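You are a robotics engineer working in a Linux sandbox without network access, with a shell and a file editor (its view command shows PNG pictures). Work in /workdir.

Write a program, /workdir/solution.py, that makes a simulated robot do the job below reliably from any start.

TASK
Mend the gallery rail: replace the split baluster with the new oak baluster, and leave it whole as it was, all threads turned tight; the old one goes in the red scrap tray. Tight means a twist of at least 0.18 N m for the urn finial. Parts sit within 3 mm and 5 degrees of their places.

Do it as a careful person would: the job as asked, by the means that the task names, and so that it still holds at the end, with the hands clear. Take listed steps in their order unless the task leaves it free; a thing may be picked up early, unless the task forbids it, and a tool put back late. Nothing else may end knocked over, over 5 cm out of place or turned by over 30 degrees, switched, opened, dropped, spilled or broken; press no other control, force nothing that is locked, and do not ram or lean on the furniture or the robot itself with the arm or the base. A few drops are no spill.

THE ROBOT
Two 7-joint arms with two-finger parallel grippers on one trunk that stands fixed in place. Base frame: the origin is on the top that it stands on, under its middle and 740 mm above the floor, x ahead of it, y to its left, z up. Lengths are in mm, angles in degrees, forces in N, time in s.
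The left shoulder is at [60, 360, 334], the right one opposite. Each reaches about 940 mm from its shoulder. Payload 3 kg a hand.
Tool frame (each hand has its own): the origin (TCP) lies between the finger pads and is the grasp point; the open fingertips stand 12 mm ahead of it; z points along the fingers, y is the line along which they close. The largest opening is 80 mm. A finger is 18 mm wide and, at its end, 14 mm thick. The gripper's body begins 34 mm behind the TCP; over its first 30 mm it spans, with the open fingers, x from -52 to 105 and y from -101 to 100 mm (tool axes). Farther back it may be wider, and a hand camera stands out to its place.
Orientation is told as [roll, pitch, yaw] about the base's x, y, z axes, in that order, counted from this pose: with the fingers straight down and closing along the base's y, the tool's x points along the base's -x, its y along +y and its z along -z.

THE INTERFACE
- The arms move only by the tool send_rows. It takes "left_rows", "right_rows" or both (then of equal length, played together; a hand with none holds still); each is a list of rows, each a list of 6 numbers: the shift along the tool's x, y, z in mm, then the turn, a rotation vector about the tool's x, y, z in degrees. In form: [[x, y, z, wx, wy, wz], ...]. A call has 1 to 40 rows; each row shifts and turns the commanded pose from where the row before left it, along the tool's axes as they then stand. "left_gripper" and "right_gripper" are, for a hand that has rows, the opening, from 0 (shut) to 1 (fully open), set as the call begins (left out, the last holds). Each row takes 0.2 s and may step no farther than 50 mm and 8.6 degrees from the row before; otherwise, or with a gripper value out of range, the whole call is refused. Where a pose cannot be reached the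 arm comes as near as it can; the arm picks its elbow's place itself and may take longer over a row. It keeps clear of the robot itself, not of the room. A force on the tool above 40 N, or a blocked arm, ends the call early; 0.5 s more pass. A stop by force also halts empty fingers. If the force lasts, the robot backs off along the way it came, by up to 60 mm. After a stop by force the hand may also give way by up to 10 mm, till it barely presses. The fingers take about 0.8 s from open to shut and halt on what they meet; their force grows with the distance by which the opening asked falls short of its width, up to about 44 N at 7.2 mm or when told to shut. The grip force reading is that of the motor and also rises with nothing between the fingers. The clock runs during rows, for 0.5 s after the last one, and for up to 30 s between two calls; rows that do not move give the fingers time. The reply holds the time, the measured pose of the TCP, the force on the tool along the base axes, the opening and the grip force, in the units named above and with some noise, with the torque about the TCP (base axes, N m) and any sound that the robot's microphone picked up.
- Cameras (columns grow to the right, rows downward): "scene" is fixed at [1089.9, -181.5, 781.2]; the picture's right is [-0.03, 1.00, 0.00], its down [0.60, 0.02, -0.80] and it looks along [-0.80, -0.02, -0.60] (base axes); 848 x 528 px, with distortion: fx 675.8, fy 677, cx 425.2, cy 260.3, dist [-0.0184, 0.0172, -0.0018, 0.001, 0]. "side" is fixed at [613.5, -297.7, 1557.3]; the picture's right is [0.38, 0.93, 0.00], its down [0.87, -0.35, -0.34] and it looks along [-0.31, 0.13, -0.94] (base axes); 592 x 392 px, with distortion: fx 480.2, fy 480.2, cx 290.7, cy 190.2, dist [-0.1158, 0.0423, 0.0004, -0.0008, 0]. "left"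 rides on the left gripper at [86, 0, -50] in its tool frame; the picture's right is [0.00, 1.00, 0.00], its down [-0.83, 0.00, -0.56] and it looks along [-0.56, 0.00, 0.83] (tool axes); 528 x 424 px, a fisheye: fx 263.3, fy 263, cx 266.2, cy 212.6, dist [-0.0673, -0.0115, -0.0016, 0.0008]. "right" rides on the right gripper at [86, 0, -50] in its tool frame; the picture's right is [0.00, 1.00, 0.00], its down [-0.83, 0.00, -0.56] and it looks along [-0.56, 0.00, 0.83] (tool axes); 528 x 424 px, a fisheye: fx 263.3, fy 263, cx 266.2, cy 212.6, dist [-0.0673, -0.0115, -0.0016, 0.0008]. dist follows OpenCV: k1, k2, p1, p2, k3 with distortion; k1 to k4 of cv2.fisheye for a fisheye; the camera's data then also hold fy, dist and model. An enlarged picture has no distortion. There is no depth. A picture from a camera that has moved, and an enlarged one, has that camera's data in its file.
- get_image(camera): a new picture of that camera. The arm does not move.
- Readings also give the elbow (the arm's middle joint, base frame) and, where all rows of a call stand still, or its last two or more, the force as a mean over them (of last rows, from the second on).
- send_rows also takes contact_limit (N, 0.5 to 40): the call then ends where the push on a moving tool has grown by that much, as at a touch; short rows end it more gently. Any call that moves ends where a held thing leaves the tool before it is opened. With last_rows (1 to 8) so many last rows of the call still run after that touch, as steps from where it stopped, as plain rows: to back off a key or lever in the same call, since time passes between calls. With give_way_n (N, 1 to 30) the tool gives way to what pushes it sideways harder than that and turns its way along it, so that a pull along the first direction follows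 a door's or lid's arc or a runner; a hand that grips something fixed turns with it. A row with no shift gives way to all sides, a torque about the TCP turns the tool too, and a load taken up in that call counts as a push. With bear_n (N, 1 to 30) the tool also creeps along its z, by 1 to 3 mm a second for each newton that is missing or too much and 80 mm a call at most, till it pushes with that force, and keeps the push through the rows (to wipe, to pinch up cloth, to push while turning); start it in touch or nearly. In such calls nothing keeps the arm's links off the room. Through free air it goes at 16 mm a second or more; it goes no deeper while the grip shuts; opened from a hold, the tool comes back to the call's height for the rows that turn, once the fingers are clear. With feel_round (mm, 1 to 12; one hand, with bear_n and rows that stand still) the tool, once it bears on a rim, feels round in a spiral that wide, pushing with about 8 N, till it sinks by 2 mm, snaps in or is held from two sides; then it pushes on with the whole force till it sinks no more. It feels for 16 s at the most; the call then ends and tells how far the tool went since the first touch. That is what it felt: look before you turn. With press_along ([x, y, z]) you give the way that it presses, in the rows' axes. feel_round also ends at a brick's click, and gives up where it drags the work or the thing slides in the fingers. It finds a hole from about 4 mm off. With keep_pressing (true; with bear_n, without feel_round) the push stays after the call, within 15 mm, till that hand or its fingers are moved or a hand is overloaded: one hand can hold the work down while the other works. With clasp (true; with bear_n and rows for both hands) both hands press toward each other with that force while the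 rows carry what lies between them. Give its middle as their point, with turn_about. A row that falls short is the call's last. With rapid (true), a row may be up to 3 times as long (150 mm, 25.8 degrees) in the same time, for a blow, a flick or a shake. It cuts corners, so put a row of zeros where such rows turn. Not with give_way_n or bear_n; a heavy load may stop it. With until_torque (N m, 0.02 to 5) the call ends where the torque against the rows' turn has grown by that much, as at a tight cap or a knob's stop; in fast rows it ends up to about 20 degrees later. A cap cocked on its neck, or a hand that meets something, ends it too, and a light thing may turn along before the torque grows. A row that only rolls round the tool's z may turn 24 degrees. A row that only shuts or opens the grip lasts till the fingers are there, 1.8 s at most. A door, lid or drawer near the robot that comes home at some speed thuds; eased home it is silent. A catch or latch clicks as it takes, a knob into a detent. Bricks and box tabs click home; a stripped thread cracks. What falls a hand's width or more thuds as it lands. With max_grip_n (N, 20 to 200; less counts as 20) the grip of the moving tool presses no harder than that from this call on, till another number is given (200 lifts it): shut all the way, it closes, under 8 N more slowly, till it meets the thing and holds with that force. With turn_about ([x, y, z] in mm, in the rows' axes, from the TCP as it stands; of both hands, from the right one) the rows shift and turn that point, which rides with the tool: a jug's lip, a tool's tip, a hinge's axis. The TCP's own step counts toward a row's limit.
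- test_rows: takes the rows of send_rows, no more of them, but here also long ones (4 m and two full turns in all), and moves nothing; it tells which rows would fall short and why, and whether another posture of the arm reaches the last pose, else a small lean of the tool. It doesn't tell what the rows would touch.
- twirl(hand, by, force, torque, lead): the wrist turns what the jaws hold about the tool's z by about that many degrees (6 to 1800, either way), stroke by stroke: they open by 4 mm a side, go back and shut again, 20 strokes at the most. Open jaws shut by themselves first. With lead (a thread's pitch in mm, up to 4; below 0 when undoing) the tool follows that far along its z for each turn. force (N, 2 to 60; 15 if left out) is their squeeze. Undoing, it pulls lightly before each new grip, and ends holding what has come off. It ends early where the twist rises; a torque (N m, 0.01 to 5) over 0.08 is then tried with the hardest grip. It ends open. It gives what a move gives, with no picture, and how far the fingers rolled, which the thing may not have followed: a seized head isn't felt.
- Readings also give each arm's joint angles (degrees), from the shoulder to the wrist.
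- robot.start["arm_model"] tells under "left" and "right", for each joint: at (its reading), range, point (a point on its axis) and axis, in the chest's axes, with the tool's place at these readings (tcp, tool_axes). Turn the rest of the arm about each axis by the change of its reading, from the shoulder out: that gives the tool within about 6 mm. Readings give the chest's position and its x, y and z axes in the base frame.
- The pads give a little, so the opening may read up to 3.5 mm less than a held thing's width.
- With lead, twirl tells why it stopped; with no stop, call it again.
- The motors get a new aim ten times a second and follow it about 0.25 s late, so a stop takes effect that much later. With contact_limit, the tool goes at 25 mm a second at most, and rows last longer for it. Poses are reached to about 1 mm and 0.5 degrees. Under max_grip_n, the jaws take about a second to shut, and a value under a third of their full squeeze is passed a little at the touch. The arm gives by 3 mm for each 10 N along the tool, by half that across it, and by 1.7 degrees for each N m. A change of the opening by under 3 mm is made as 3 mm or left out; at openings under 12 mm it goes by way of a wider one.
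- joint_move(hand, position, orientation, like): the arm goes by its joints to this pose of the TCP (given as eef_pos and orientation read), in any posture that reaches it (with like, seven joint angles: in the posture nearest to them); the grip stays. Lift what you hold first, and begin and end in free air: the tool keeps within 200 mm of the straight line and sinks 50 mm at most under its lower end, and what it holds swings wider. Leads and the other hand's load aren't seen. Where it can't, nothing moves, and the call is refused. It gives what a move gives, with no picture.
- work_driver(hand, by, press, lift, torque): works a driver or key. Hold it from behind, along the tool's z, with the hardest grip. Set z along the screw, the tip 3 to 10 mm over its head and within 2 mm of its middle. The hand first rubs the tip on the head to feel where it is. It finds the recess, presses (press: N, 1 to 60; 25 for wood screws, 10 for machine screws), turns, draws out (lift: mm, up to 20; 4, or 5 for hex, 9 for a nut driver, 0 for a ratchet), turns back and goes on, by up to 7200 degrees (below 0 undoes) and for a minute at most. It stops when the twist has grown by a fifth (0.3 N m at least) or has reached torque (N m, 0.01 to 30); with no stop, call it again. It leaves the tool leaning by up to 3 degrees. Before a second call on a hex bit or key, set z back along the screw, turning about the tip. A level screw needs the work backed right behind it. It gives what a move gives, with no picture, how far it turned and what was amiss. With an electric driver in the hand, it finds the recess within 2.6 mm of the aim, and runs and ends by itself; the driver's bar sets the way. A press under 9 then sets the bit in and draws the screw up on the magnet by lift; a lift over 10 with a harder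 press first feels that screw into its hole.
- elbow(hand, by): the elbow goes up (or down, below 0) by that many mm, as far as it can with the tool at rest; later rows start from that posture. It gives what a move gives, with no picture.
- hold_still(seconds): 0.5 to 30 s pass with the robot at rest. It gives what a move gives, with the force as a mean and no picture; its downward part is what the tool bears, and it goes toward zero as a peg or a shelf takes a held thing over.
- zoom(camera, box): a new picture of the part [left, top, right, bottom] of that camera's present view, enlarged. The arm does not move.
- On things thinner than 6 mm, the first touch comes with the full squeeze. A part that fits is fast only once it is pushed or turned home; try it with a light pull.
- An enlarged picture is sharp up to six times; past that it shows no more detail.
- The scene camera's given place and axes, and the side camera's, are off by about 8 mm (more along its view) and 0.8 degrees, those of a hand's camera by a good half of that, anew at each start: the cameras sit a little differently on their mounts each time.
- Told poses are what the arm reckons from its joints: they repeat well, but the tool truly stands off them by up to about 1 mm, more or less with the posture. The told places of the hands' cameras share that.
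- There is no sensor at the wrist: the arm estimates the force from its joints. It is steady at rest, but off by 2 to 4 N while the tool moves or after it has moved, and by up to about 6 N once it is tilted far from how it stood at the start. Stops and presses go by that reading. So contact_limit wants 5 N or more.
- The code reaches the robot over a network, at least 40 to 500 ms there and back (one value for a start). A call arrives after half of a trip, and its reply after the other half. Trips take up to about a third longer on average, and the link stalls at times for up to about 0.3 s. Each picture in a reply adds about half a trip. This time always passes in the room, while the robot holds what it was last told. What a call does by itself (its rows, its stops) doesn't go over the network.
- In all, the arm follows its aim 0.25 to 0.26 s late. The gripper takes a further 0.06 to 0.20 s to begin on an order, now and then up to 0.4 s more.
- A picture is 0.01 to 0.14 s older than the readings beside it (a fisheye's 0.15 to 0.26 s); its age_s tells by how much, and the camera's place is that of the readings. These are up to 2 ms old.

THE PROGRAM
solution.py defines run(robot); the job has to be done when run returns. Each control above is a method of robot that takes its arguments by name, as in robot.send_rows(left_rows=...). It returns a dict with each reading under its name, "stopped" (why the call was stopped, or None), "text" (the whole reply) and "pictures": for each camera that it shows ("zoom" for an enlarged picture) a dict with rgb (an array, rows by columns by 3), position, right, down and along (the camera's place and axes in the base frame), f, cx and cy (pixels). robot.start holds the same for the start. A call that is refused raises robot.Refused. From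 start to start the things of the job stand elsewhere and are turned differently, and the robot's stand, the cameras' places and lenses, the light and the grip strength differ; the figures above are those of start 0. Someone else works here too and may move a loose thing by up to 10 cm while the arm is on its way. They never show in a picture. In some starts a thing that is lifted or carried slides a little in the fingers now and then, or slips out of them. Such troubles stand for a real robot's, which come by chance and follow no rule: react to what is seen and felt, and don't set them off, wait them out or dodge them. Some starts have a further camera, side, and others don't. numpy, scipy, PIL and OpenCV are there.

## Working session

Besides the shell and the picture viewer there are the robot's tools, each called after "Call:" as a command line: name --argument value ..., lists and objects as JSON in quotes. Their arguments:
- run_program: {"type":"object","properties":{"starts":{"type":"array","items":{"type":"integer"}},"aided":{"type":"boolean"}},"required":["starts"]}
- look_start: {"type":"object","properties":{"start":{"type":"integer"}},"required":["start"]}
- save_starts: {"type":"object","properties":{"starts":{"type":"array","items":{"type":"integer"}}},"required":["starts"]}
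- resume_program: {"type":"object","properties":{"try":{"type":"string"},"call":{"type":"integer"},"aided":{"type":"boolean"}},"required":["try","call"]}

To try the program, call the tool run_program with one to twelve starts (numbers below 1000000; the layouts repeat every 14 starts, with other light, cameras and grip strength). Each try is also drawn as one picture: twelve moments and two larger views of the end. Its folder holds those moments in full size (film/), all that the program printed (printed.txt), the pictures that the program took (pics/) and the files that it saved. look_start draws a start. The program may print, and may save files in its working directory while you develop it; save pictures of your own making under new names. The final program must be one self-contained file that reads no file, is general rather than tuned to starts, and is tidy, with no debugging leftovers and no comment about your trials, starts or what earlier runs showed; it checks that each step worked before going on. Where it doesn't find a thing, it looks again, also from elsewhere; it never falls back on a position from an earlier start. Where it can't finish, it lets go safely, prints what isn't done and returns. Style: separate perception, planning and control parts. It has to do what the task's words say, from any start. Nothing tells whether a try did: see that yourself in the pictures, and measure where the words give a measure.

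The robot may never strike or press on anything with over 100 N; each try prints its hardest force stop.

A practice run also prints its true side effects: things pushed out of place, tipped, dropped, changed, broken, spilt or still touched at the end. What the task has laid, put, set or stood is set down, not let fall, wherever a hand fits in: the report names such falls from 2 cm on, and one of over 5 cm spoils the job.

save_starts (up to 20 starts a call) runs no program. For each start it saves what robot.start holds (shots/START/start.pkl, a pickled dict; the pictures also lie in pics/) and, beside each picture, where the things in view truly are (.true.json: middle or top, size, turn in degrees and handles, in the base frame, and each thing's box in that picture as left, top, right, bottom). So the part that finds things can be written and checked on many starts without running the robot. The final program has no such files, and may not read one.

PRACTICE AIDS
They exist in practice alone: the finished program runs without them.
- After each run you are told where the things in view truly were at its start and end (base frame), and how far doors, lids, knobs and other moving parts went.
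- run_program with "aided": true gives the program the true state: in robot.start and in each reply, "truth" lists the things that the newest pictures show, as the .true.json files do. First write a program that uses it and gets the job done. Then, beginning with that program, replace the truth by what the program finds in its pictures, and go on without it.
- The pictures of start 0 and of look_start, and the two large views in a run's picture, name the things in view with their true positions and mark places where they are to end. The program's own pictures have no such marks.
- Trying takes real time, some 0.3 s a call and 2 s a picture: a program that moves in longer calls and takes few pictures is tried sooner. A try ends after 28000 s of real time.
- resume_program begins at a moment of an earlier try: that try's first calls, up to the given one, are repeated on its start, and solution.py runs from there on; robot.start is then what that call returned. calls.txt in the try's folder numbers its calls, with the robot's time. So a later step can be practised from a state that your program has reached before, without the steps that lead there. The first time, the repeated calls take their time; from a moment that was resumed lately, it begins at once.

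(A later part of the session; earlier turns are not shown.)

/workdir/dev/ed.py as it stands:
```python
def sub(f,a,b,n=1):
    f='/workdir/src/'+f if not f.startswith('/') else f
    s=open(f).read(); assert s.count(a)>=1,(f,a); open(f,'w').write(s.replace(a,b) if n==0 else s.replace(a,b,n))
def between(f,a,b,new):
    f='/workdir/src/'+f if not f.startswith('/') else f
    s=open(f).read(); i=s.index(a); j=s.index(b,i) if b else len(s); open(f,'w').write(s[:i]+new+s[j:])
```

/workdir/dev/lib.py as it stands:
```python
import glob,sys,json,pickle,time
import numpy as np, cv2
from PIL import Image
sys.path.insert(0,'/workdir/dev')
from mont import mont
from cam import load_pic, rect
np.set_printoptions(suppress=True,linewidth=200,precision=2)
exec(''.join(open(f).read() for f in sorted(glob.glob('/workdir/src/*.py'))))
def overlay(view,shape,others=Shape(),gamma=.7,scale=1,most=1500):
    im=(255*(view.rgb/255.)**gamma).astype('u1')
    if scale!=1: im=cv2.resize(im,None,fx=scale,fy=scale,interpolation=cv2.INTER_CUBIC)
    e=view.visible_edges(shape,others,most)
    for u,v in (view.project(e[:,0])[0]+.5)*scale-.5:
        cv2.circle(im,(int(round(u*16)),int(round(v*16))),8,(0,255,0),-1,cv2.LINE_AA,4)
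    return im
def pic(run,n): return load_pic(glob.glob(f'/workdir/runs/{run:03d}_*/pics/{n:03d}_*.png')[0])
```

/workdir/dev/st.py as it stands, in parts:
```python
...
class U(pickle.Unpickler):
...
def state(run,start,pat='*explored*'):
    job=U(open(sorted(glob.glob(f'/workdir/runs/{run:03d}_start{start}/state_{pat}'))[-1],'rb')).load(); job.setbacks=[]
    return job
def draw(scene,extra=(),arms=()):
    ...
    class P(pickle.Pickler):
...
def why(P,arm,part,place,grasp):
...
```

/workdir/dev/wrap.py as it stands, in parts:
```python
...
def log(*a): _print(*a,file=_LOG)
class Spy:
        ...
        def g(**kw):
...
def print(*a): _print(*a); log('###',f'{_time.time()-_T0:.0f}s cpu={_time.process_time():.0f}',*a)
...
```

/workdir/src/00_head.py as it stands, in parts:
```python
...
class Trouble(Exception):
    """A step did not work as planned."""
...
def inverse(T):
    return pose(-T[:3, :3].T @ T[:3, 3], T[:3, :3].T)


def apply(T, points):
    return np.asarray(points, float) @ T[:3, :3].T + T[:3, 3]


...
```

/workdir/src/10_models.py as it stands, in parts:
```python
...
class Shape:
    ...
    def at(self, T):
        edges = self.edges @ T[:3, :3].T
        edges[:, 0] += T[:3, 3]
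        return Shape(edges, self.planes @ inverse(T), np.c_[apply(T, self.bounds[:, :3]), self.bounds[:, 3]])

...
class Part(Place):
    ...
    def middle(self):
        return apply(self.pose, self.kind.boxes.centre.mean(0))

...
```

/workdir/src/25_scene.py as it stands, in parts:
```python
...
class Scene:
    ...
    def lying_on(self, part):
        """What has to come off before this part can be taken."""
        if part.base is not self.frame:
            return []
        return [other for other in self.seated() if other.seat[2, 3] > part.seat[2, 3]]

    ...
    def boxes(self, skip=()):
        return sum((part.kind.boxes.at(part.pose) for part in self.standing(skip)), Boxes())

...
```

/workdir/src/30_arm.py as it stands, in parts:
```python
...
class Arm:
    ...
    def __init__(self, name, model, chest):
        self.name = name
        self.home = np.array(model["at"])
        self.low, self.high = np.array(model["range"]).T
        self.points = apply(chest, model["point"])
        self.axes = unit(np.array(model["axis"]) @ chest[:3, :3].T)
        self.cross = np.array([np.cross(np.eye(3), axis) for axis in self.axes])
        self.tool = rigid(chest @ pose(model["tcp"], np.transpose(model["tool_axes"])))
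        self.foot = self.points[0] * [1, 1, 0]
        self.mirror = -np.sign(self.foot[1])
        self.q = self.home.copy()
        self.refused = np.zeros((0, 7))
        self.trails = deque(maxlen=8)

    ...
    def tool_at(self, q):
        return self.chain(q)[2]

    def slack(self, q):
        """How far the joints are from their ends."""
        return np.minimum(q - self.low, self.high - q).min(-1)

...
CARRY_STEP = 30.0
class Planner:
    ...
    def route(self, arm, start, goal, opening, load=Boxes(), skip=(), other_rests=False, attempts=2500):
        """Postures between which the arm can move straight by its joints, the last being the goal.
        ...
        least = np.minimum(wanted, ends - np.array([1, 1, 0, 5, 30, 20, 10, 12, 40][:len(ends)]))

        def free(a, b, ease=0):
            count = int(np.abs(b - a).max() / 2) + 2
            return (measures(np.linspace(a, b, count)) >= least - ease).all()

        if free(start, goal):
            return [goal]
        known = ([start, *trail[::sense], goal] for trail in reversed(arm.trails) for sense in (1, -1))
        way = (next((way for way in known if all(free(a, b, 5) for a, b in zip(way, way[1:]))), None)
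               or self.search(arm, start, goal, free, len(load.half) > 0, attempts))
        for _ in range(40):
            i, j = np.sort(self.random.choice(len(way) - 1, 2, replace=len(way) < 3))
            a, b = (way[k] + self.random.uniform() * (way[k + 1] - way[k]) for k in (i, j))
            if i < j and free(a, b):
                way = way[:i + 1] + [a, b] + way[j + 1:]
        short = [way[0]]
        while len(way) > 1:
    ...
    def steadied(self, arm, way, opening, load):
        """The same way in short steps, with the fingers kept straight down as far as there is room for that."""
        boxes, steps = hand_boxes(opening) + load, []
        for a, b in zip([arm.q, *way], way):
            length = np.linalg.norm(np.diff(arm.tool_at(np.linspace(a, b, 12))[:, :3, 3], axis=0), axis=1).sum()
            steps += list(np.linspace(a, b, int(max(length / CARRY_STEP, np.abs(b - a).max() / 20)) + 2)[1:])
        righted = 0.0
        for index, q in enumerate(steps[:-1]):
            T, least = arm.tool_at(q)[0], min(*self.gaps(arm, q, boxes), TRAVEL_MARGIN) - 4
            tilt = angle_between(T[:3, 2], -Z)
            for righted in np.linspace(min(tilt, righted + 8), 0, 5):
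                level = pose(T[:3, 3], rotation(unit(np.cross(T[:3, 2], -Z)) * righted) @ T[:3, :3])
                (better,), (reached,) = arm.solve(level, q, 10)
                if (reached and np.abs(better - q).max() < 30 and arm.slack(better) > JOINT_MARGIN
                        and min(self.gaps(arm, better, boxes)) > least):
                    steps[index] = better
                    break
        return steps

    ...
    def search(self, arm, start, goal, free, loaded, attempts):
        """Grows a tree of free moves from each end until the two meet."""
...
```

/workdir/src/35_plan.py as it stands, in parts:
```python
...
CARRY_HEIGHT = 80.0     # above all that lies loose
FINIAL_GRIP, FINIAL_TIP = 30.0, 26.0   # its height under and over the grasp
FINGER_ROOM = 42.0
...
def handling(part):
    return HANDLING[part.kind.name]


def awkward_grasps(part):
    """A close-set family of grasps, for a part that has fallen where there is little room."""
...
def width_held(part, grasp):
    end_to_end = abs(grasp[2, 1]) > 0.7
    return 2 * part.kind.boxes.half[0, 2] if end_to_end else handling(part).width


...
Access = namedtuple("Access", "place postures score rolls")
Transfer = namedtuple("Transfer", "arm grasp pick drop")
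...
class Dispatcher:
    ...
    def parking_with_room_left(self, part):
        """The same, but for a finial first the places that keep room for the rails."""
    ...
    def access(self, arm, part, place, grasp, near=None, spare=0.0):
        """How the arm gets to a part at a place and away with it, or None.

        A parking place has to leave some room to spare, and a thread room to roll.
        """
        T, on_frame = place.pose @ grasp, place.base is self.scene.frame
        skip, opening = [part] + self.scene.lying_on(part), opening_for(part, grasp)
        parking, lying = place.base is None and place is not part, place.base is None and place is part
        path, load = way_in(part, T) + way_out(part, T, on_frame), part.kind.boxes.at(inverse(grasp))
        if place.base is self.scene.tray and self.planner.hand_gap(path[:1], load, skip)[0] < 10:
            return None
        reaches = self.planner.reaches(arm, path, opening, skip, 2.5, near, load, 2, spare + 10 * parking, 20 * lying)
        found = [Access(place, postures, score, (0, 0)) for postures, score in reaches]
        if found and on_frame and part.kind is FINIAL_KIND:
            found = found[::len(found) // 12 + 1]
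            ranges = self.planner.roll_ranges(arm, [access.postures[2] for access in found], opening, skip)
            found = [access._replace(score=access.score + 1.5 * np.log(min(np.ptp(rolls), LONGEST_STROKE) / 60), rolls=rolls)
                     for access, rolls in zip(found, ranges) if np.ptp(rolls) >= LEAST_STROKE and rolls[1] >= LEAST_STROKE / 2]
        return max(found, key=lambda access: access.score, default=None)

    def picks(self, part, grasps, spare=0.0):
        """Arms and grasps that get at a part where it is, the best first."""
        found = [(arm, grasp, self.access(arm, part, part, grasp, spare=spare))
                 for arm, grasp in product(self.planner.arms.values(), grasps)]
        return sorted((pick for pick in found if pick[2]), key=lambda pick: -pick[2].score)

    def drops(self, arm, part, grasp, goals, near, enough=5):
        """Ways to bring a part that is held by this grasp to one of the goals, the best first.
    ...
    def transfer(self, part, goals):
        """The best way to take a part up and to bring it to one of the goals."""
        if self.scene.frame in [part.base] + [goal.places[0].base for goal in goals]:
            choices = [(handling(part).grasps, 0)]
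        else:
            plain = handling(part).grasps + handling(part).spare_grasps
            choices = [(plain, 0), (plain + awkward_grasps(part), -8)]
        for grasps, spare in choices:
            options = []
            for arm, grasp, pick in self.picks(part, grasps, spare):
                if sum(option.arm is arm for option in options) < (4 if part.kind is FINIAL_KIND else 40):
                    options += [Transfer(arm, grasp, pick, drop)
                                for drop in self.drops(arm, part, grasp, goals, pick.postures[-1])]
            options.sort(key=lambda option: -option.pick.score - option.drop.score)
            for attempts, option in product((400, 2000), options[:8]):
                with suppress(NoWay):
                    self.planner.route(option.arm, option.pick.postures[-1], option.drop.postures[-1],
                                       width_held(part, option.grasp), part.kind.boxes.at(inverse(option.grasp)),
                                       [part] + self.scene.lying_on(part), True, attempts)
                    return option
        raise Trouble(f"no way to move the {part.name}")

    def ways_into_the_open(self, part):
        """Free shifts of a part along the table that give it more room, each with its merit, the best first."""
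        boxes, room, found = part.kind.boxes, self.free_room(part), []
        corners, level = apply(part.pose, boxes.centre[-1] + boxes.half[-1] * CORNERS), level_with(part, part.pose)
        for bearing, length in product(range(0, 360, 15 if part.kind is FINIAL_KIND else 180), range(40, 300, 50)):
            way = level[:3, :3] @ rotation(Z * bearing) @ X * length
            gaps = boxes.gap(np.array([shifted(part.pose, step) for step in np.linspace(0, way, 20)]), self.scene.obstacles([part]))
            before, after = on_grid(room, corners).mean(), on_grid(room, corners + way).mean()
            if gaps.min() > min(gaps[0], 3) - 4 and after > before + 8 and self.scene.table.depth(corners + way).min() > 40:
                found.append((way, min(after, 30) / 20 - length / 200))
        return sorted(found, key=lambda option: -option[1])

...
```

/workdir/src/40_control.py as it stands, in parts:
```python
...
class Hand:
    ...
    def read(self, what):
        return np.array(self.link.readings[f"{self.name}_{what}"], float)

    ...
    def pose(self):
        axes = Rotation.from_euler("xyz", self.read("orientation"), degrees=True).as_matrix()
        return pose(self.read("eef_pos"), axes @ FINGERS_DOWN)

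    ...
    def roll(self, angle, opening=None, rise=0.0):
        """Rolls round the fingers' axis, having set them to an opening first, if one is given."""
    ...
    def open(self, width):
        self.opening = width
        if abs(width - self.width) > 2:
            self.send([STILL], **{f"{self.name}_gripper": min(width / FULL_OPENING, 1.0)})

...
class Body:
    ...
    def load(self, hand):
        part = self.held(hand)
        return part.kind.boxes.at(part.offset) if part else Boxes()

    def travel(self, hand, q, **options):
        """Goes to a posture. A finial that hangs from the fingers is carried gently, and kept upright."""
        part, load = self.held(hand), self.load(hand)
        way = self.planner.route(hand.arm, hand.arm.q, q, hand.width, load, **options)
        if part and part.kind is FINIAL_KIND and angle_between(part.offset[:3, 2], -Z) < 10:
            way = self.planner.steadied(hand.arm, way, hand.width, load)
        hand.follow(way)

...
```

Call:
run_program --starts '[1007,1009]' --aided true

```text
start 1007: the program ran to its end; ended at 1989 s after 922 calls; force stops 0; side effects: none; picture: runs/047_start1007/film.png
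truly, at the start (base frame, mm): gallery base rail middle [151.0, -89.0, 95.0], turned 43.0 degrees; oak baluster middle [69.0, -165.0, 90.0], turned 43.0 degrees; oak baluster middle [110.0, -127.0, 90.0], turned 43.0 degrees; oak baluster middle [151.0, -89.0, 90.0], turned 43.0 degrees; oak baluster middle [372.0, -55.0, 11.0], turned 83.0 degrees; oak baluster middle [232.0, -12.0, 90.0], turned 43.0 degrees; mortised sub rail middle [151.0, -89.0, 157.0], turned 43.0 degrees; molded top rail middle [151.0, -89.0, 173.0], turned 43.0 degrees; urn finial middle [28.0, -204.0, 209.0], turned 43.0 degrees; urn finial middle [273.0, 26.0, 209.0], turned 43.0 degrees; split baluster middle [191.0, -50.0, 90.0], turned 43.0 degrees; red scrap tray top [417.0, 106.0, 4.0], turned 45.0 degrees
truly, at the end (base frame, mm): gallery base rail middle [151.0, -86.0, 95.0], turned 43.0 degrees; oak baluster middle [69.0, -162.0, 90.0], turned 43.0 degrees; oak baluster middle [109.0, -125.0, 90.0], turned 43.0 degrees; oak baluster middle [150.0, -86.0, 90.0], turned 43.0 degrees; oak baluster middle [191.0, -48.0, 90.0], turned -137.0 degrees; oak baluster middle [232.0, -10.0, 90.0], turned 43.0 degrees; mortised sub rail middle [150.0, -86.0, 157.0], turned 43.0 degrees; molded top rail middle [150.0, -87.0, 173.0], turned 43.0 degrees; urn finial middle [28.0, -201.0, 209.0], turned 92.0 degrees; urn finial middle [274.0, 28.0, 209.0], turned 94.0 degrees; split baluster middle [418.0, 106.0, 15.0], turned -135.0 degrees; red scrap tray top [417.0, 106.0, 4.0], turned 45.0 degrees
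Step: find the parts
Step: take off the finial
Step: take off the finial
Step: take off the top rail
Step: take off the sub rail
Step: scrap the split baluster
Step: fit the new baluster
Step: fit the sub rail
Step: fit the top rail
Step: fit the finial
Step: fit the finial
Step: check the result
The gallery rail is mended.

start 1009: the program ran to its end; ended at 915 s after 633 calls; force stops 0; side effects: none; picture: runs/047_start1009/film.png
truly, at the start (base frame, mm): gallery base rail middle [148.0, -90.0, 95.0], turned 36.0 degrees; oak baluster middle [57.0, -156.0, 90.0], turned 36.0 degrees; oak baluster middle [103.0, -123.0, 90.0], turned 36.0 degrees; oak baluster middle [148.0, -90.0, 90.0], turned 36.0 degrees; oak baluster middle [400.0, -70.0, 11.0], turned 53.0 degrees; oak baluster middle [239.0, -25.0, 90.0], turned 36.0 degrees; mortised sub rail middle [148.0, -90.0, 157.0], turned 36.0 degrees; molded top rail middle [148.0, -90.0, 173.0], turned 36.0 degrees; urn finial middle [12.0, -189.0, 209.0], turned 36.0 degrees; urn finial middle [284.0, 8.0, 209.0], turned 36.0 degrees; split baluster middle [193.0, -58.0, 90.0], turned 36.0 degrees; red scrap tray top [417.0, 106.0, 4.0], turned 45.0 degrees
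truly, at the end (base frame, mm): gallery base rail middle [148.0, -90.0, 95.0], turned 36.0 degrees; oak baluster middle [58.0, -156.0, 90.0], turned 36.0 degrees; oak baluster middle [103.0, -123.0, 90.0], turned 36.0 degrees; oak baluster middle [148.0, -90.0, 90.0], turned 36.0 degrees; oak baluster middle [194.0, -57.0, 90.0], turned -144.0 degrees; oak baluster middle [239.0, -24.0, 90.0], turned 36.0 degrees; mortised sub rail middle [148.0, -90.0, 157.0], turned 36.0 degrees; molded top rail middle [147.0, -90.0, 173.0], turned 36.0 degrees; urn finial middle [88.0, -256.0, 17.0], turned 78.0 degrees; urn finial middle [629.0, 139.0, 28.0], turned 97.0 degrees; split baluster middle [417.0, 107.0, 15.0], turned -135.0 degrees; red scrap tray top [417.0, 106.0, 4.0], turned 45.0 degrees
truly, parts that move: air compressor safety valve ring slides from 0 (shut) to 8 (open) mm: -0 at the start, -0 to -0 on the way, -0 at the end
Step: find the parts
Step: take off the finial
Setback: the left arm was stopped: stopped (left hand): the held thing left the tool; the commanded pose is now the measured one
Step: find the finial
Step: take off the finial
Step: take off the top rail
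Setback: the top rail has left the fingers
Step: find the top rail
Step: take off the sub rail
Step: scrap the split baluster
Step: fit the new baluster
Step: fit the sub rail
Step: fit the top rail
Step: fit the finial
Setback: no way to get at the finial
Step: fit the finial
Setback: no way to get at the finial
Step: fit the finial
Setback: no way to get at the finial
Step: fit the finial
Setback: no way to get at the finial
Step: fit the finial
Setback: no way to get at the finial
Step: fit the finial
Setback: no way to get at the finial
Step: fit the finial
Setback: no way to get at the finial
Not done: finial not in its place; finial not in its place; finial not tight; finial not tight.
```

```bash
cd /workdir; ls runs/047_start1009/*.pkl | cut -d/ -f3 | tr '\n' ' '; grep -n "TROUBLE\|PLAN\|###" runs/047_start1009/log.txt | cut -c1-150 | head -30; cd dev; export OMP_NUM_THREADS=1 PYTHONPATH=.:$PYTHONPATH; cat > /tmp/a.py <<'E'
from st import *
j=state(47,1009,'*fit-the-finial*'); sc=j.scene; d=j.dispatcher; P=d.planner
f=min((f for f in sc.finials),key=lambda f:f.pose[2,2]); print(f.middle,f.pose[:3,2],apply(inverse(sc.frame.pose),f.middle))
print([(w.round(),round(m,1)) for w,m in d.ways_into_the_open(f)[:8]])
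import collections
for arm in P.arms.values():
    print(arm.name,collections.Counter(why(P,arm,f,f,g).split()[0][:5] for g in awkward_grasps(f)[::3]))
im=draw(sc); cv2.imwrite('/tmp/a.png',np.hstack([im[100:520,100:560],cv2.resize(cv2.imread(sorted(glob.glob('/workdir/runs/047_start1009/film/*'))[-1]),(672,420))]))
E
python3 /tmp/a.py; ls /workdir/runs/047_start1009/film
```

```text
state_0063_explored.pkl state_0142_find-the-finial.pkl state_0164_take-off-the-finial.pkl state_0247_take-off-the-top-rail.pkl state_0306_find-the-top-rail.pkl state_0335_take-off-the-sub-rail.pkl state_0381_scrap-the-split-baluster.pkl state_0430_fit-the-new-baluster.pkl state_0480_fit-the-sub-rail.pkl state_0537_fit-the-top-rail.pkl state_0626_fit-the-finial.pkl 1:### 0s cpu=1 Step: find the parts
115:### 71s cpu=22 Step: take off the finial
116:   PLAN top rail right scores -1.0 1.2 to [220. 220.   9.] yaw 40 cpu 11
117:   TROUBLE no free way for the arm
118:   PLAN finial left scores 0.3 5.1 to [630. 140.  28.] yaw 0 cpu 22
208:   TROUBLE the left arm was stopped: stopped (left hand): the held thing left the tool; the commanded pose is now the measured one
209:### 232s cpu=61 Setback: the left arm was stopped: stopped (left hand): the held thing left the tool; the commanded pose is now the measured one
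212:### 233s cpu=61 Step: find the finial
255:### 255s cpu=68 Step: take off the finial
256:   PLAN top rail right scores -1.0 1.2 to [220. 220.   9.] yaw 40 cpu 9
257:   PLAN finial left scores 1.2 6.0 to [630. 140.  28.] yaw 0 cpu 18
359:### 419s cpu=97 Step: take off the top rail
360:   PLAN top rail right scores -1.0 1.2 to [220. 220.   9.] yaw 40 cpu 11
437:   TROUBLE the top rail has left the fingers
438:### 490s cpu=116 Setback: the top rail has left the fingers
441:### 490s cpu=116 Step: find the top rail
479:### 515s cpu=121 Step: take off the sub rail
480:   PLAN sub rail right scores -0.8 6.5 to [220.94 222.51  24.99] yaw 40 cpu 9
545:### 569s cpu=133 Step: scrap the split baluster
546:   PLAN split baluster left scores -1.4 -1.0 to [416.9  107.8   14.96] yaw -45 cpu 6
614:### 617s cpu=142 Step: fit the new baluster
615:   PLAN new baluster left scores -0.7 -1.4 to [194.51 -56.95  89.57] yaw -21 cpu 2
690:### 662s cpu=146 Step: fit the sub rail
691:   PLAN sub rail right scores -1.4 -0.9 to [149.6  -90.02 157.01] yaw 36 cpu 1
772:### 716s cpu=150 Step: fit the top rail
773:   PLAN top rail right scores -1.0 -1.0 to [148.63 -89.63 172.65] yaw 36 cpu 1
908:### 793s cpu=154 Step: fit the finial
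909:   TROUBLE no way to move the finial
910:   TROUBLE no way to move the finial
911:   TROUBLE no way to move the finial
[  89.64 -255.32   17.38] [ 0.98 -0.22 -0.  ] [-145.3   -99.55   17.23]
[(array([40.,  2.,  0.]), 1.3), (array([39., -9.,  0.]), np.float64(1.2)), (array([38., 12.,  0.]), np.float64(1.2)), (array([ 88., -20.,   0.]), 1.1), (array([90.,  4.,  0.]), 1.1), (array([86., 27.,  0.]), 1.1), (array([ 80., -42.,   0.]), 1.1), (array([34., 21.,  0.]), np.float64(1.0))]
left Counter({'low': 268, 'hand': 21, 'n=37': 1, 'n=40': 1, 'n=46': 1, 'n=36': 1, 'n=42': 1})
right Counter({'low': 268, 'far': 21, 'hand': 3, 'notra': 2})
00_0s.png
01_25s.png
02_62s.png
03_87s.png
04_165s.png
05_206s.png
06_287s.png
07_374s.png
08_522s.png
09_648s.png
10_843s.png
11_915s.png
```

View /tmp/a.png

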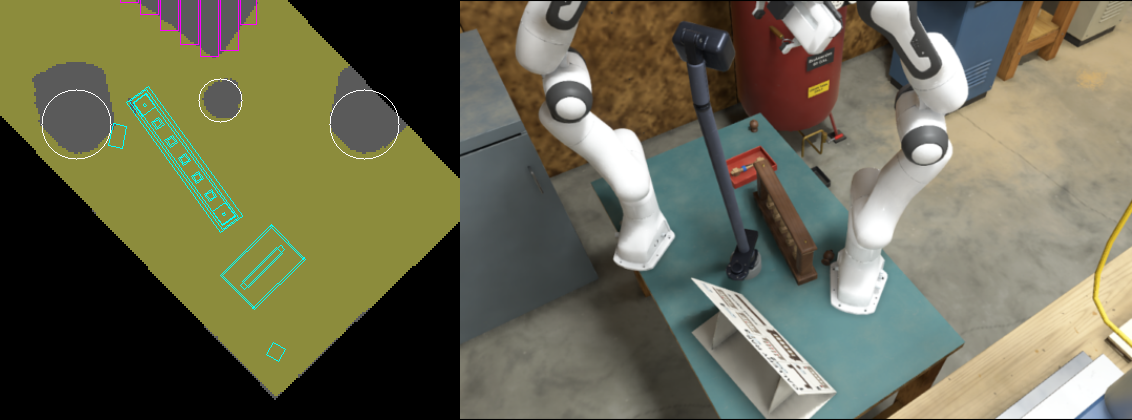

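```bash
cd /workdir; cat > /tmp/hp.py <<'E'
import re,glob,numpy as np,sys
rows=[]
for f in sorted(sum((glob.glob(f'/workdir/runs/{r}_*/log.txt') for r in sys.argv[1:]),[])):
    L=open(f).read().split('\n'); step=''; g=None; out=[]
    for l in L:
        m=re.search(r'Step: (.*)',l)
        if m: step=m[1]
        m=re.match(r'#(\d+) \S+ (\w+) ([lr]) .* t=([\d.]+) p=(\[[^\]]*\]).* w=([\d.]+)/([\d.]+)',l)
        if not m or 'finial' not in step: continue
        p=np.array(eval(m[5])); w=float(m[6]); t=float(m[4])
        if 'max_grip_n=200' in l: g=[(t,*p)]; continue
        if g and ('gripper=' in l or m[2]=='twirl'):
            a=np.array(g); g=None
            if len(a)>3:
                d=np.linalg.norm(np.diff(a[:,1:],axis=0),axis=1); z=(a[1:,3]+a[:-1,3])/2-30
                if d.sum()>100:
                    out.append(f"{step[:3]} {d.sum():.0f}/{d[z>100].sum():.0f}/{z.max():.0f} t{a[-1,0]-a[0,0]:.0f} ({a[0 if step[:3]=='fit' else -1,1]:.0f},{a[0 if step[:3]=='fit' else -1,2]:.0f})"); rows.append((d.sum(),d[z>100].sum(),z.max()))
        if g: g.append((t,*p))
    s=int(re.search(r'start(\d+)',f)[1]); print('L%2d'%(s%14),' | '.join(out))
print(np.mean(rows,0))
E
python3 /tmp/hp.py 035 042 047 | sort
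```

```text
L 0 tak 542/439/224 t31 (250,-260) | tak 530/392/220 t28 (470,310) | fit 226/0/83 t13 (208,-218) | fit 518/414/219 t44 (261,-251) | fit 522/415/218 t28 (469,310)
L 0 tak 659/547/304 t43 (250,-260) | tak 513/376/219 t32 (470,299) | put 1122/896/257 t82 (249,-199) | fit 1247/1065/296 t63 (250,-200)
L 1 tak 302/302/228 t16 (263,-162) | tak 536/425/219 t26 (630,140)
L 1 tak 613/419/256 t42 (260,-240) | tak 521/382/220 t34 (470,310) | fit 473/326/219 t41 (260,-240) | fit 511/370/218 t38 (470,310)
L 1 tak 887/681/253 t44 (630,139) | fit 914/684/230 t46 (630,140)
L 2 tak 392/293/225 t26 (350,-80) | tak 1181/1069/295 t52 (-20,200) | fit 369/270/220 t24 (351,-80) | fit 390/280/219 t28 (-21,200)
L 2 tak 400/299/232 t27 (349,-70) | tak 1042/929/272 t49 (-20,200) | fit 370/267/220 t25 (350,-71) | fit 614/371/182 t30 (-20,200) | fit 373/259/219 t26 (350,111)
L 3 tak 379/273/218 t30 (310,-130) | tak 405/291/223 t34 (340,-50) | fit 394/281/220 t36 (310,-130) | fit 393/289/218 t34 (340,-51)
L 4 tak 400/303/222 t27 (260,-260) | tak 536/386/224 t30 (520,280) | fit 380/273/220 t24 (261,-260) | fit 526/412/219 t30 (520,280)
L 5 tak 436/317/219 t32 (270,-180) | tak 554/409/219 t31 (490,371) | fit 437/311/219 t40 (270,-180) | fit 547/432/220 t32 (490,371)
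L 6 tak 494/318/219 t28 (260,-200) | tak 522/411/220 t24 (629,209) | fit 496/323/220 t32 (260,-200) | fit 523/412/218 t26 (630,209)
L 9 tak 522/418/224 t32 (260,-231) | tak 533/391/219 t28 (479,309) | fit 514/401/219 t36 (260,-231) | fit 488/373/219 t31 (399,294)
L10 tak 464/360/220 t26 (250,-250) | tak 610/490/247 t30 (631,150) | fit 521/418/246 t32 (250,-251) | fit 607/486/246 t32 (630,150)
L12 tak 1140/957/219 t59 (370,570) | tak 382/274/219 t28 (200,200) | fit 1219/682/220 t67 (370,570) | fit 363/256/220 t32 (200,200)
L13 tak 507/407/228 t38 (260,-230) | tak 509/364/219 t34 (479,310) | fit 503/400/227 t44 (261,-230) | fit 506/370/220 t36 (480,310)
L13 tak 615/514/253 t33 (259,-230) | tak 501/354/222 t25 (470,310) | fit 189/83/156 t14 (261,-231)
[555.48317054 419.78028383 225.0204918 ]
```

```bash
cd /workdir/dev; export OMP_NUM_THREADS=1 PYTHONPATH=.:$PYTHONPATH; cat > /tmp/opt.py <<'E'
from st import *
def expo(arm,q,way):
    qs=np.concatenate([np.linspace(a,b,12) for a,b in zip([q,*way],way)]); p=arm.tool_at(qs)[:,:3,3]
    d=np.linalg.norm(np.diff(p,axis=0),axis=1); return d.sum(),d[p[1:,2]>130].sum()
for a in sys.argv[1:]:
    r,s,k=a.split(':'); f=sorted(glob.glob(f'/workdir/runs/{int(r):03d}_start{s}/state_*'))[int(k)]
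    job=U(open(f,'rb')).load(); sc=job.scene; d=job.dispatcher; P=d.planner
    part=[x for x in sc.finials if x.base is sc.frame][0]; print(a,os.path.basename(f),part.middle.round())
    goals=d.parking_with_room_left(part); print(' goals',len(goals),[(g.places[0].pose[:2,3].astype(int).tolist(),round(g.merit,1)) for g in sorted(goals,key=lambda g:-g.merit)[:14]])
    options=[]
    for arm,grasp,pick in d.picks(part,handling(part).grasps):
        if sum(o.arm is arm for o in options)<8: options+=[Transfer(arm,grasp,pick,dr) for dr in d.drops(arm,part,grasp,goals,pick.postures[-1])]
    options.sort(key=lambda o:-o.pick.score-o.drop.score)
    for o in options[:12]:
        t0=time.process_time(); o.arm.trails.clear()
        try: w=P.route(o.arm,o.pick.postures[-1],o.drop.postures[-1],34,part.kind.boxes.at(inverse(o.grasp)),[part],True,600); e=np.round(expo(o.arm,o.pick.postures[-1],w))
        except NoWay: e='none'
        print('  ',o.arm.name,'%.1f %.1f'%(o.pick.score,o.drop.score),o.drop.place.pose[:2,3].round(),e,'dq',(o.drop.postures[-1]-o.pick.postures[-1]).round().astype(int),'%.0fs'%(time.process_time()-t0))
E
(python3 /tmp/opt.py 47:1009:0 42:54:0 > /tmp/o1.txt 2>&1 &); python3 /tmp/opt.py 42:58:1 42:56:0 > /tmp/o2.txt 2>&1; sleep 20; cat /tmp/o1.txt /tmp/o2.txt | sed 's/np.float64//g'
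```

```text
47:1009:0 state_0063_explored.pkl [  13. -188.  210.]
 goals 120 [([200, -240], (7.1)), ([230, -190], (6.7)), ([140, -250], (6.6)), ([190, -300], (6.4)), ([190, 70], (6.3)), ([260, -240], (6.3)), ([230, 410], (6.2)), ([80, 0], (6.2)), ([140, 30], (6.2)), ([-80, -90], (5.9)), ([270, 450], (5.9)), ([-140, -220], (5.9)), ([200, 460], (5.8)), ([-20, -80], (5.8))]
   left 0.3 5.6 [ 260. -240.] [1067. 1039.] dq [  71    0 -102  -13   55  -19   24] 5s
   left 0.0 5.5 [ 260. -240.] [508. 474.] dq [  72  -25 -112  -11   77  -37   11] 2s
   left 0.3 5.1 [630. 140.] [793. 723.] dq [-10  -4 -70  -8  29 -22 -10] 1s
   left 0.3 5.1 [480. 310.] [797. 727.] dq [-90 -12 -12  28  -4 -30   0] 1s
   left 0.0 5.1 [630. 140.] [757. 585.] dq [ -9 -29 -80  -5  51 -40 -22] 1s
   left 0.0 5.0 [480. 310.] [817. 685.] dq [-75 -47 -33  32  36 -53 -25] 0s
   left 0.3 4.3 [330. 460.] [1075.  678.] dq [   2  -20 -130   24 -117  -87   35] 7s
   left 0.0 4.3 [330. 460.] [1182. 1036.] dq [   6  -44 -144   27  -93 -104  -40] 5s
   left 0.3 1.0 [190. 130.] [1182. 1133.] dq [  97  -20 -146   30 -111  -86   48] 8s
   left 0.0 1.0 [190. 130.] [1094.  972.] dq [ 102  -43 -162   33  -84 -104  -30] 6s
42:54:0 state_0066_explored.pkl [  84. -107.  210.]
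 goals 120 [([200, -200], (7.0)), ([240, -160], (6.9)), ([160, -240], (6.9)), ([280, -120], (6.8)), ([330, -80], (6.6)), ([90, 60], (6.5)), ([-30, -200], (6.5)), ([-60, -150], (6.3)), ([230, 490], (6.3)), ([30, -220], (6.3)), ([100, -230], (6.3)), ([270, 530], (6.2)), ([-90, -100], (6.1)), ([340, -20], (6.1))]
   left 0.8 5.5 [370. 570.] [926. 838.] dq [-112   -7  -20   19  -13  -26  -34] 1s
   left 0.7 5.4 [370. 570.] [943. 802.] dq [-120  -25  -16   22    5  -37   13] 1s
   left 0.8 5.2 [310. 570.] [1234.  934.] dq [  86    5 -199   26   96  -17    4] 3s
   left 0.8 5.2 [270. 530.] [1212.  905.] dq [  25  -14 -159   11 -123  -79   20] 1s
   left 0.7 5.2 [270. 530.] [1098.  587.] dq [  21  -31 -160   13 -103  -91    4] 1s
   left 0.7 5.2 [310. 570.] [979. 748.] dq [-101  -71  -17   28  108  -33   56] 1s
   left 0.8 5.0 [280. 620.] [1082.  793.] dq [-108  -56  -17   24   93  -19  116] 1s
   left 0.7 5.1 [280. 620.] [1167. 1023.] dq [-116  -80  -11   25  115  -25   41] 1s
   left 0.8 4.8 [240. 580.] [1135.  618.] dq [  11  -12 -158    9 -121  -81  -54] 1s
   left 0.7 4.7 [240. 580.] [1351. 1182.] dq [-89 -29 -46  11 201 -92  -3] 7s
42:58:1 state_0154_take-off-the-finial.pkl [156.  81. 210.]
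 goals 120 [([70, -120], (6.8)), ([90, -190], (6.8)), ([20, 160], (6.7)), ([190, -450], (6.6)), ([200, -370], (6.6)), ([30, -160], (6.5)), ([130, -240], (6.4)), ([80, -60], (6.4)), ([30, 100], (6.4)), ([-30, 130], (6.4)), ([-20, 200], (6.4)), ([200, -510], (6.3)), ([290, -10], (6.3)), ([-10, -120], (6.3))]
   right 1.0 5.1 [ 240. -550.] none dq [ -69   23  -63    8 -152  -72   11] 11s
   right 1.1 5.1 [ 240. -550.] [938. 814.] dq [ -23   27 -109    8 -168  -73   23] 8s
   right 1.0 4.9 [-70. 170.] [1101. 1065.] dq [-88 -38 113 -20  60   5  36] 8s
   right 1.0 4.9 [-20. 200.] [1103. 1040.] dq [-90 -56 103 -25  74  21  26] 5s
   right 1.0 4.8 [ 200. -590.] [1042.  882.] dq [ -85   23  -59    7 -153  -72    0] 11s
   right 1.1 4.8 [ 200. -590.] none dq [ -38   28 -107    7 -167  -74   11] 10s
   right 1.1 4.8 [-20. 200.] [1216. 1177.] dq [-44 -47  59 -25  56  15  38] 2s
   right 1.1 4.7 [-100.  220.] [953. 912.] dq [-45 -42  66 -32  48  11  50] 6s
   left 0.1 5.3 [350. 450.] [500. 421.] dq [-108   20   35    1   25  -27   32] 1s
   left 0.1 5.2 [350. 450.] [491. 390.] dq [-106   27   32    2   20  -33   95] 1s
   left 0.1 5.0 [290. -10.] [274. 203.] dq [-40  79  17 -19 -85 -37   2] 1s
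   left 0.1 4.9 [290. 460.] [703. 482.] dq [-109   70   20  -12  107  -92   46] 2s
42:56:0 state_0063_explored.pkl [   2. -170.  210.]
 goals 120 [([200, -230], (7.1)), ([250, -200], (6.9)), ([140, -240], (6.7)), ([190, -290], (6.6)), ([200, 70], (6.5)), ([230, 410], (6.3)), ([140, 30], (6.2)), ([260, -140], (6.1)), ([80, 0], (6.1)), ([250, -260], (6.1)), ([-130, -240], (5.9)), ([230, 470], (5.9)), ([-50, 120], (5.9)), ([-90, -70], (5.8))]
   left 0.1 5.4 [ 250. -260.] [720. 690.] dq [ 55 -24 -92 -18  59 -35  28] 3s
   left 0.0 5.3 [ 250. -260.] [454. 407.] dq [ 53 -19 -88 -18  53 -31 -88] 1s
   left 0.1 5.2 [ 310. -210.] [447. 420.] dq [  78  -24 -123  -12   84  -35    5] 4s
   left 0.0 5.2 [ 310. -210.] [528. 499.] dq [  80  -18 -124  -13   83  -31    6] 2s
   left 0.0 5.1 [200.  70.] [602. 578.] dq [ 18 -62 -57  47  74 -54 -51] 3s
   left 0.1 4.5 [200.  70.] [800. 770.] dq [ 15 -67 -55  47  79 -58  66] 2s
   left 0.0 4.3 [-170. -280.] [272. 245.] dq [ 45  13 -27 -31  -8  -5  38] 0s
   left 0.1 0.9 [190. 110.] none dq [ 101  -40 -158   26  -84 -104   36] 7s
   left 0.0 1.0 [190. 110.] none dq [ -76  -72   20   26  -85 -102  -25] 8s
   left 0.1 0.3 [140.  80.] none dq [ 108  -40 -153   24  -86 -105  171] 8s
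```

```bash
cd /workdir/runs/046_start1009; python3 - <<'E'
import glob,json,os,re
calls=[l.split() for l in open('calls.txt') if l[0].isdigit()]
pc=[c for c in calls if c[3] in('get_image','zoom')]
files=sorted((f for f in glob.glob('pics/*.json') if not os.path.basename(f).startswith('000')),key=lambda f:int(os.path.basename(f).split('_')[0]))
print(len(pc),len(files)); last=None
for c,f in zip(pc,files):
    p=[round(v) for v in json.load(open(f))['position']]
    if 470<int(c[0])<660 and (last is None or max(abs(a-b) for a,b in zip(p,last))>2): print(c[0],c[1],os.path.basename(f)[:-5],p)
    last=p
E
tail -4 calls.txt
```

```text
221 221
481 757.3 528_right [483, -134, 180]
485 759.5 532_right [458, -117, 147]
493 772.1 540_right [434, -98, 193]
504 786.1 551_right [93, 80, 180]
522 800.6 570_right [133, 23, 125]
527 803.3 575_right [133, 23, 122]
533 807.9 581_right [114, 50, 152]
540 820.5 588_right [57, -157, 394]
547 827.1 595_right [153, 162, 263]
552 830.3 600_right [194, 186, 146]
570 859.1 619_left [434, 85, 489]
574 862.4 623_left [587, 308, 489]
578 866.1 627_left [354, 250, 489]
582 871.7 631_left [376, -122, 489]
586 877.2 635_zoom [314, 116, 278]
599 895.5 649_right [57, -157, 395]
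605 900.9 655_right [157, 161, 263]
610 904.1 660_right [196, 183, 146]
621 921.4 671_right [57, -157, 395]
627 926.7 677_right [156, 160, 264]
632 929.9 683_right [196, 183, 146]
638 939.6 689_right [189, 178, 182]
644 945.4 695_right [88, -134, 303]
655 954.7 706_right [88, -134, 265]
990 1596.2 s joint_move
991 1597.6 s joint_move
992 1599.0 s joint_move
993 1601.1 s joint_move
```

```bash
cd /workdir/runs/046_start1009; sed -n '608,618p' calls.txt | tr '\n' ';'; cd ../../dev; python3 - <<'E'
import cv2,numpy as np,glob
d='/workdir/runs/046_start1009/pics/'
ims=[cv2.imread(d+n+'.png') for n in ('600_right','660_right','677_right','683_right','635_zoom')]
ims=[cv2.resize(i,(int(i.shape[1]*330/i.shape[0]),330)) for i in ims]
a=np.hstack(ims[:3]); b=np.hstack(ims[3:]); b=cv2.copyMakeBorder(b,0,0,0,a.shape[1]-b.shape[1],cv2.BORDER_CONSTANT)
cv2.imwrite('/tmp/a.png',(255*(np.vstack([a,b])/255.)**.75).astype('u1'))
E
```

```text
608 903.3 s send_rows;609 904.1 s send_rows;610 904.1 s get_image;611 906.8 s send_rows;612 908.0 s send_rows;613 909.2 s send_rows;614 910.4 s send_rows;615 911.5 s send_rows;616 914.1 s send_rows;617 917.2 s joint_move;618 918.9 s joint_move;
```

View /tmp/a.png

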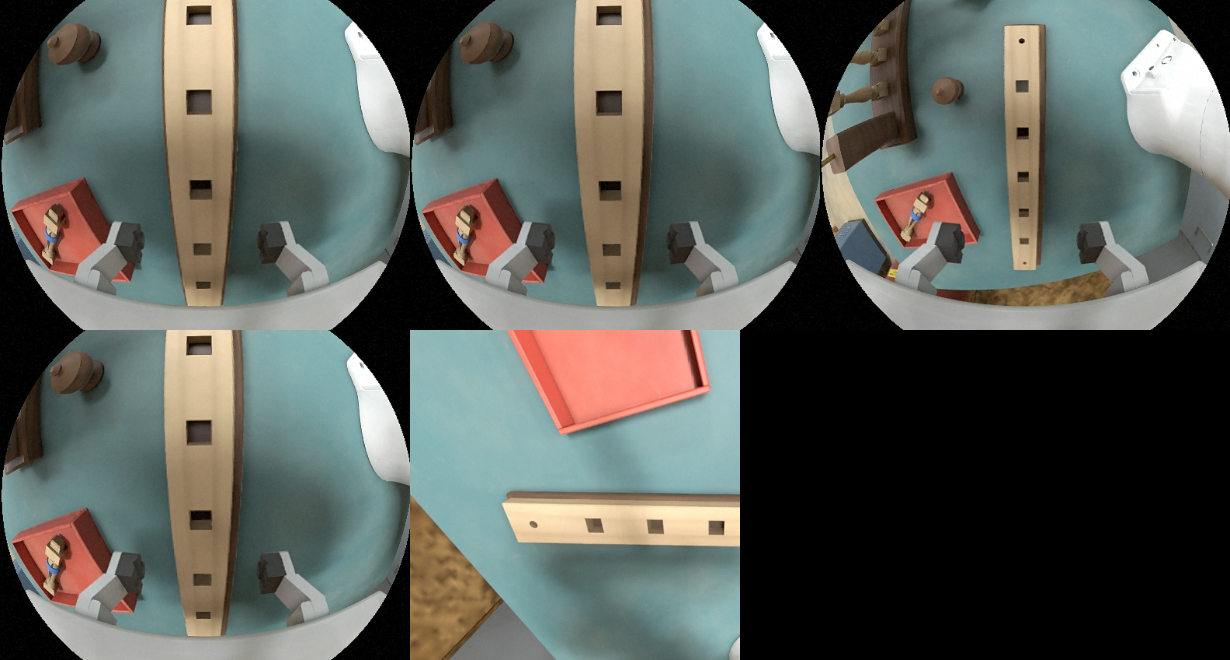

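```bash
cd /workdir; python3 - <<'E'
import re,glob
for f in sorted(glob.glob('runs/0[34]*/log.txt')):
    step=''
    L=open(f).read().split('\n'); prev=''
    for l in L:
        m=re.search(r'Step: (.*)',l)
        if m: step=m[1]
        if 'max_grip_n=200' in l and step=='fit the sub rail':
            g=lambda l:re.search(r'p=\[[^,]*,[^,]*,([^\]]*)\] o=(\S+) F=(\S+).* w=(\S+)',l).groups()
            a,b=g(prev),g(l); print(f[5:16],a[0],a[2],'->',b[0],b[2],b[3])
        if ' p=' in l and l.startswith('#'): prev=l
E
```

```text
030_start28 33.0 [-0.6,-0.6,0.9] -> 33.2 [-0.4,0.8,1.5] 39.8/26.2
030_start29 33.9 [0.8,-0.1,-0.1] -> 33.7 [1.3,-0.4,-0.3] 39.8/31.4
030_start30 33.4 [-0.8,-0.2,0.7] -> 33.3 [0.3,-0.7,0.5] 39.9/43.4
030_start31 33.3 [1.9,-2.1,1.1] -> 33.4 [2.3,-1.5,1.2] 40.0/34.2
030_start32 33.5 [-0.5,0.7,1.5] -> 33.4 [-0.7,0.8,1.5] 39.8/25.9
030_start33 33.7 [-0.3,0.3,-0.2] -> 33.7 [-0.6,0.2,-0.3] 39.8/25.7
030_start34 32.2 [1.5,-3.4,0.9] -> 32.3 [1.7,-3.8,0.8] 40.0/29.7
031_start35 33.5 [0.6,-0.5,0.3] -> 33.5 [0.4,-0.7,0.0] 39.9/33.8
031_start36 32.0 [-1.5,-1.2,1.7] -> 31.6 [-1.9,-0.3,2.5] 39.8/32.7
031_start37 32.9 [0.0,0.2,-1.1] -> 32.9 [0.6,0.2,-0.9] 39.8/39.4
031_start38 33.7 [-2.2,-0.8,-1.1] -> 33.8 [-2.3,-2.0,1.7] 39.8/28.5
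031_start39 31.5 [0.2,0.4,1.2] -> 31.5 [1.0,0.4,0.2] 39.9/25.4
031_start40 31.6 [2.0,-1.2,-0.1] -> 32.6 [2.1,-1.2,1.7] 39.8/32.3
031_start41 33.3 [-0.1,-0.1,1.2] -> 33.3 [-0.5,0.4,1.0] 39.9/35.9
034_start37 34.7 [0.1,0.4,-0.4] -> 34.4 [-0.3,0.2,0.8] 39.8/38.6
034_start37 33.5 [-0.4,0.5,-1.1] -> 33.7 [-0.2,-0.9,-1.1] 39.8/38.7
035_start42 33.9 [-0.3,1.4,1.0] -> 33.7 [0.3,1.5,1.2] 39.9/34.4
035_start43 33.1 [1.2,0.5,1.4] -> 33.2 [1.5,0.8,2.4] 40.0/35.1
035_start44 33.4 [-0.6,1.1,1.1] -> 33.5 [-1.1,2.1,2.4] 40.0/39.4
035_start45 33.4 [1.2,0.1,2.4] -> 33.4 [1.0,0.5,1.6] 39.8/44.2
035_start46 33.2 [-2.0,-1.3,-0.4] -> 33.2 [-2.2,-2.6,3.3] 40.0/31.1
035_start47 33.7 [1.4,0.0,-0.8] -> 33.7 [0.8,-0.1,-1.2] 39.9/37.5
035_start48 32.5 [-0.5,-0.5,-0.4] -> 32.3 [-0.3,-1.2,-0.2] 40.0/24.0
036_start42 32.7 [-0.2,1.2,0.5] -> 33.2 [-0.5,0.3,1.5] 39.9/34.8
036_start44 31.8 [0.1,0.4,1.9] -> 32.1 [0.1,-1.1,-0.6] 40.0/39.1
036_start50 31.4 [-0.7,-0.3,1.1] -> 31.3 [-0.3,-0.1,1.9] 39.9/25.2
036_start53 33.5 [1.0,2.1,1.0] -> 34.0 [0.1,1.9,1.4] 39.9/32.3
039_start49 34.0 [1.2,-2.6,-0.8] -> 33.9 [1.6,-2.7,0.2] 40.0/38.9
042_start51 34.0 [-0.6,-0.1,-1.3] -> 34.2 [-0.5,0.8,-1.3] 39.7/41.9
042_start52 33.1 [-0.9,-1.7,-2.5] -> 33.3 [-0.6,-1.9,-1.5] 39.9/27.9
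042_start54 31.9 [-1.4,-0.1,-1.5] -> 31.9 [-1.4,-0.1,-0.8] 40.0/34.4
042_start55 33.1 [-1.7,-4.1,-0.4] -> 33.2 [-1.1,-3.6,-0.6] 40.0/40.0
042_start56 33.8 [2.1,1.8,0.7] -> 33.8 [2.1,1.7,0.5] 39.8/43.8
042_start57 32.5 [1.2,-0.9,-2.1] -> 32.7 [1.6,-0.5,-1.9] 40.0/39.2
042_start58 33.3 [2.3,-1.7,0.4] -> 33.3 [2.1,-2.2,0.8] 39.8/34.8
047_start10 33.3 [-0.2,-1.5,0.2] -> 33.4 [0.0,-1.7,0.0] 39.8/27.7
047_start10 33.7 [-2.3,0.7,0.3] -> 33.8 [-2.6,0.4,3.2] 40.0/31.5
```

```bash
cd /workdir/dev; cat ed.py; cat > /tmp/e.py <<'E'
from ed import *
sub('30_arm.py','''    def slack(self, q):''','''    def travel(self, starts, ends):
        """How far the tool goes in each straight move of the joints."""
        places = self.tool_at(np.linspace(starts, ends, 12).reshape(-1, 7))[:, :3, 3].reshape(12, -1, 3)
        return np.linalg.norm(np.diff(places, axis=0), axis=2).sum(0)

    def length(self, way):
        return self.travel(way[:-1], way[1:]).sum()

    def slack(self, q):''')
sub('30_arm.py','deque(maxlen=8)','deque(maxlen=12)')
sub('30_arm.py','''        known = ([start, *trail[::sense], goal] for trail in reversed(arm.trails) for sense in (1, -1))
''','''        known = sorted(([start, *trail[::sense], goal] for trail in arm.trails for sense in (1, -1)), key=arm.length)
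''')
sub('30_arm.py','''            length = np.linalg.norm(np.diff(arm.tool_at(np.linspace(a, b, 12))[:, :3, 3], axis=0), axis=1).sum()
            steps += list(np.linspace(a, b, int(max(length / CARRY_STEP, np.abs(b - a).max() / 20)) + 2)[1:])
''','''            count = int(max(arm.length([a, b]) / CARRY_STEP, np.abs(b - a).max() / 20)) + 1
            steps += list(np.linspace(a, b, count + 1)[1:])
''')
sub('35_plan.py','''FINIAL_GRIP, FINIAL_TIP =''','''CARRY_COST = 1 / 250    # of each mm that a part is carried, against the score of a posture
FINIAL_GRIP, FINIAL_TIP =''')
sub('35_plan.py','''        A parking place has to leave some room to spare, and a thread room to roll.
''','''        near: the posture from which the part is brought there
        A parking place has to leave some room to spare, and a thread room to roll.
''')
sub('35_plan.py','''        found = [Access(place, postures, score, (0, 0)) for postures, score in reaches]
''','''        found = [Access(place, postures, score - (near is not None and CARRY_COST * arm.length([near, postures[-1]])), (0, 0))
                 for postures, score in reaches]
''')
between('35_plan.py','''            options.sort(key=lambda option: -option.pick.score - option.drop.score)''','''    def ways_into_the_open''','''            for attempts in (400, 2000):
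                best = self.best_with_a_way(part, options, attempts)
                if best:
                    return best
        raise Trouble(f"no way to move the {part.name}")

    def best_with_a_way(self, part, options, attempts):
        """The best of these transfers for which a way is found, a detour counting against it; else None."""
        best, best_score = None, -np.inf
        for option in sorted(options, key=lambda option: -option.pick.score - option.drop.score)[:10]:
            arm, grasp, pick, drop = option
            ends = [pick.postures[-1], drop.postures[-1]]
            if pick.score + drop.score <= best_score:
                break
            with suppress(NoWay):
                way = self.planner.route(arm, *ends, width_held(part, grasp), part.kind.boxes.at(inverse(grasp)),
                                         [part] + self.scene.lying_on(part), True, attempts)
                score = pick.score + drop.score - CARRY_COST * (arm.length(ends[:1] + way) - arm.length(ends))
                if score > best_score:
                    best, best_score = option, score
        return best

''')
E
PYTHONPATH=. python3 /tmp/e.py; grep -n "def ways_into_the_open" ../src/35_plan.py; cat dry.py
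```

```text
def sub(f,a,b,n=1):
    f='/workdir/src/'+f if not f.startswith('/') else f
    s=open(f).read(); assert s.count(a)>=1,(f,a); open(f,'w').write(s.replace(a,b) if n==0 else s.replace(a,b,n))
def between(f,a,b,new):
    f='/workdir/src/'+f if not f.startswith('/') else f
    s=open(f).read(); i=s.index(a); j=s.index(b,i) if b else len(s); open(f,'w').write(s[:i]+new+s[j:])
320:    def ways_into_the_open(self, part):
from st import *
def dry(job,tag):
    sc,d,P=job.scene,job.dispatcher,job.body.planner; extra=[]
    for a in P.arms.values(): a.q=P.rest_posture(a)
    def move(part,goals):
        t0=time.process_time()
        try: t=d.transfer(part,goals)
        except Trouble: out.append('RELAY'); t=d.transfer(part,d.stopovers(part,goals))
        arm=t.arm; o=P.other(arm); o.q=P.rest_posture(o)
        w=P.route(arm,arm.q,t.pick.postures[0],opening_for(part,t.grasp))
        w2=P.route(arm,t.pick.postures[-1],t.drop.postures[-1],handling(part).width,part.kind.boxes.at(inverse(t.grasp)),[part])
        st=int(np.ptp((t.pick if part.base else t.drop).rolls)) if part.kind is FINIAL_KIND else ''
        pl=t.drop.place
        if pl.base is sc.frame: part.put(pl.offset,sc.frame); part.tight=True
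        else: part.put(pl.pose); extra.append(part.kind.boxes.at(part.pose))
        arm.q=t.drop.postures[1]
        out.append(f"{part.name[:5]}:{arm.name[0]} {t.pick.score:.1f}/{t.drop.score:.1f} w{len(w)},{len(w2)} {st} {time.process_time()-t0:.0f}s".replace('np.int64',''))
    job.move=move; job.inspected=True; out=[]; t0=time.process_time()
    while (s:=job.next_step()) and len(out)<20:
        try: s[1]()
        except Trouble as e: out.append(f'FAIL {s[0]}: {e}'); del job.move; dump(job,f'/tmp/fail{tag}.pkl'); break
    print(tag,f'cpu {time.process_time()-t0:.0f}',' | '.join(out),flush=True)
    cv2.imwrite(f'/workdir/dev/view/dry{tag}.png',draw(sc,extra)[...,::-1])
def layout(n):
    have={0:20,2:20,1:21,4:21,5:21,6:21,7:21,8:21,11:21}; have.update({int(k):int(v) for k,v in json.load(open('/workdir/dev/have.json')).items()})
    job=state(have[n],n)
    upgrade(job)
    job.scout.views=[]
    for a in job.body.planner.arms.values(): a.trails=deque(maxlen=8); a.refused=np.zeros((0,7))
    return job
if __name__=='__main__':
    for n in map(int,sys.argv[1:]): dry(layout(n),n)
```

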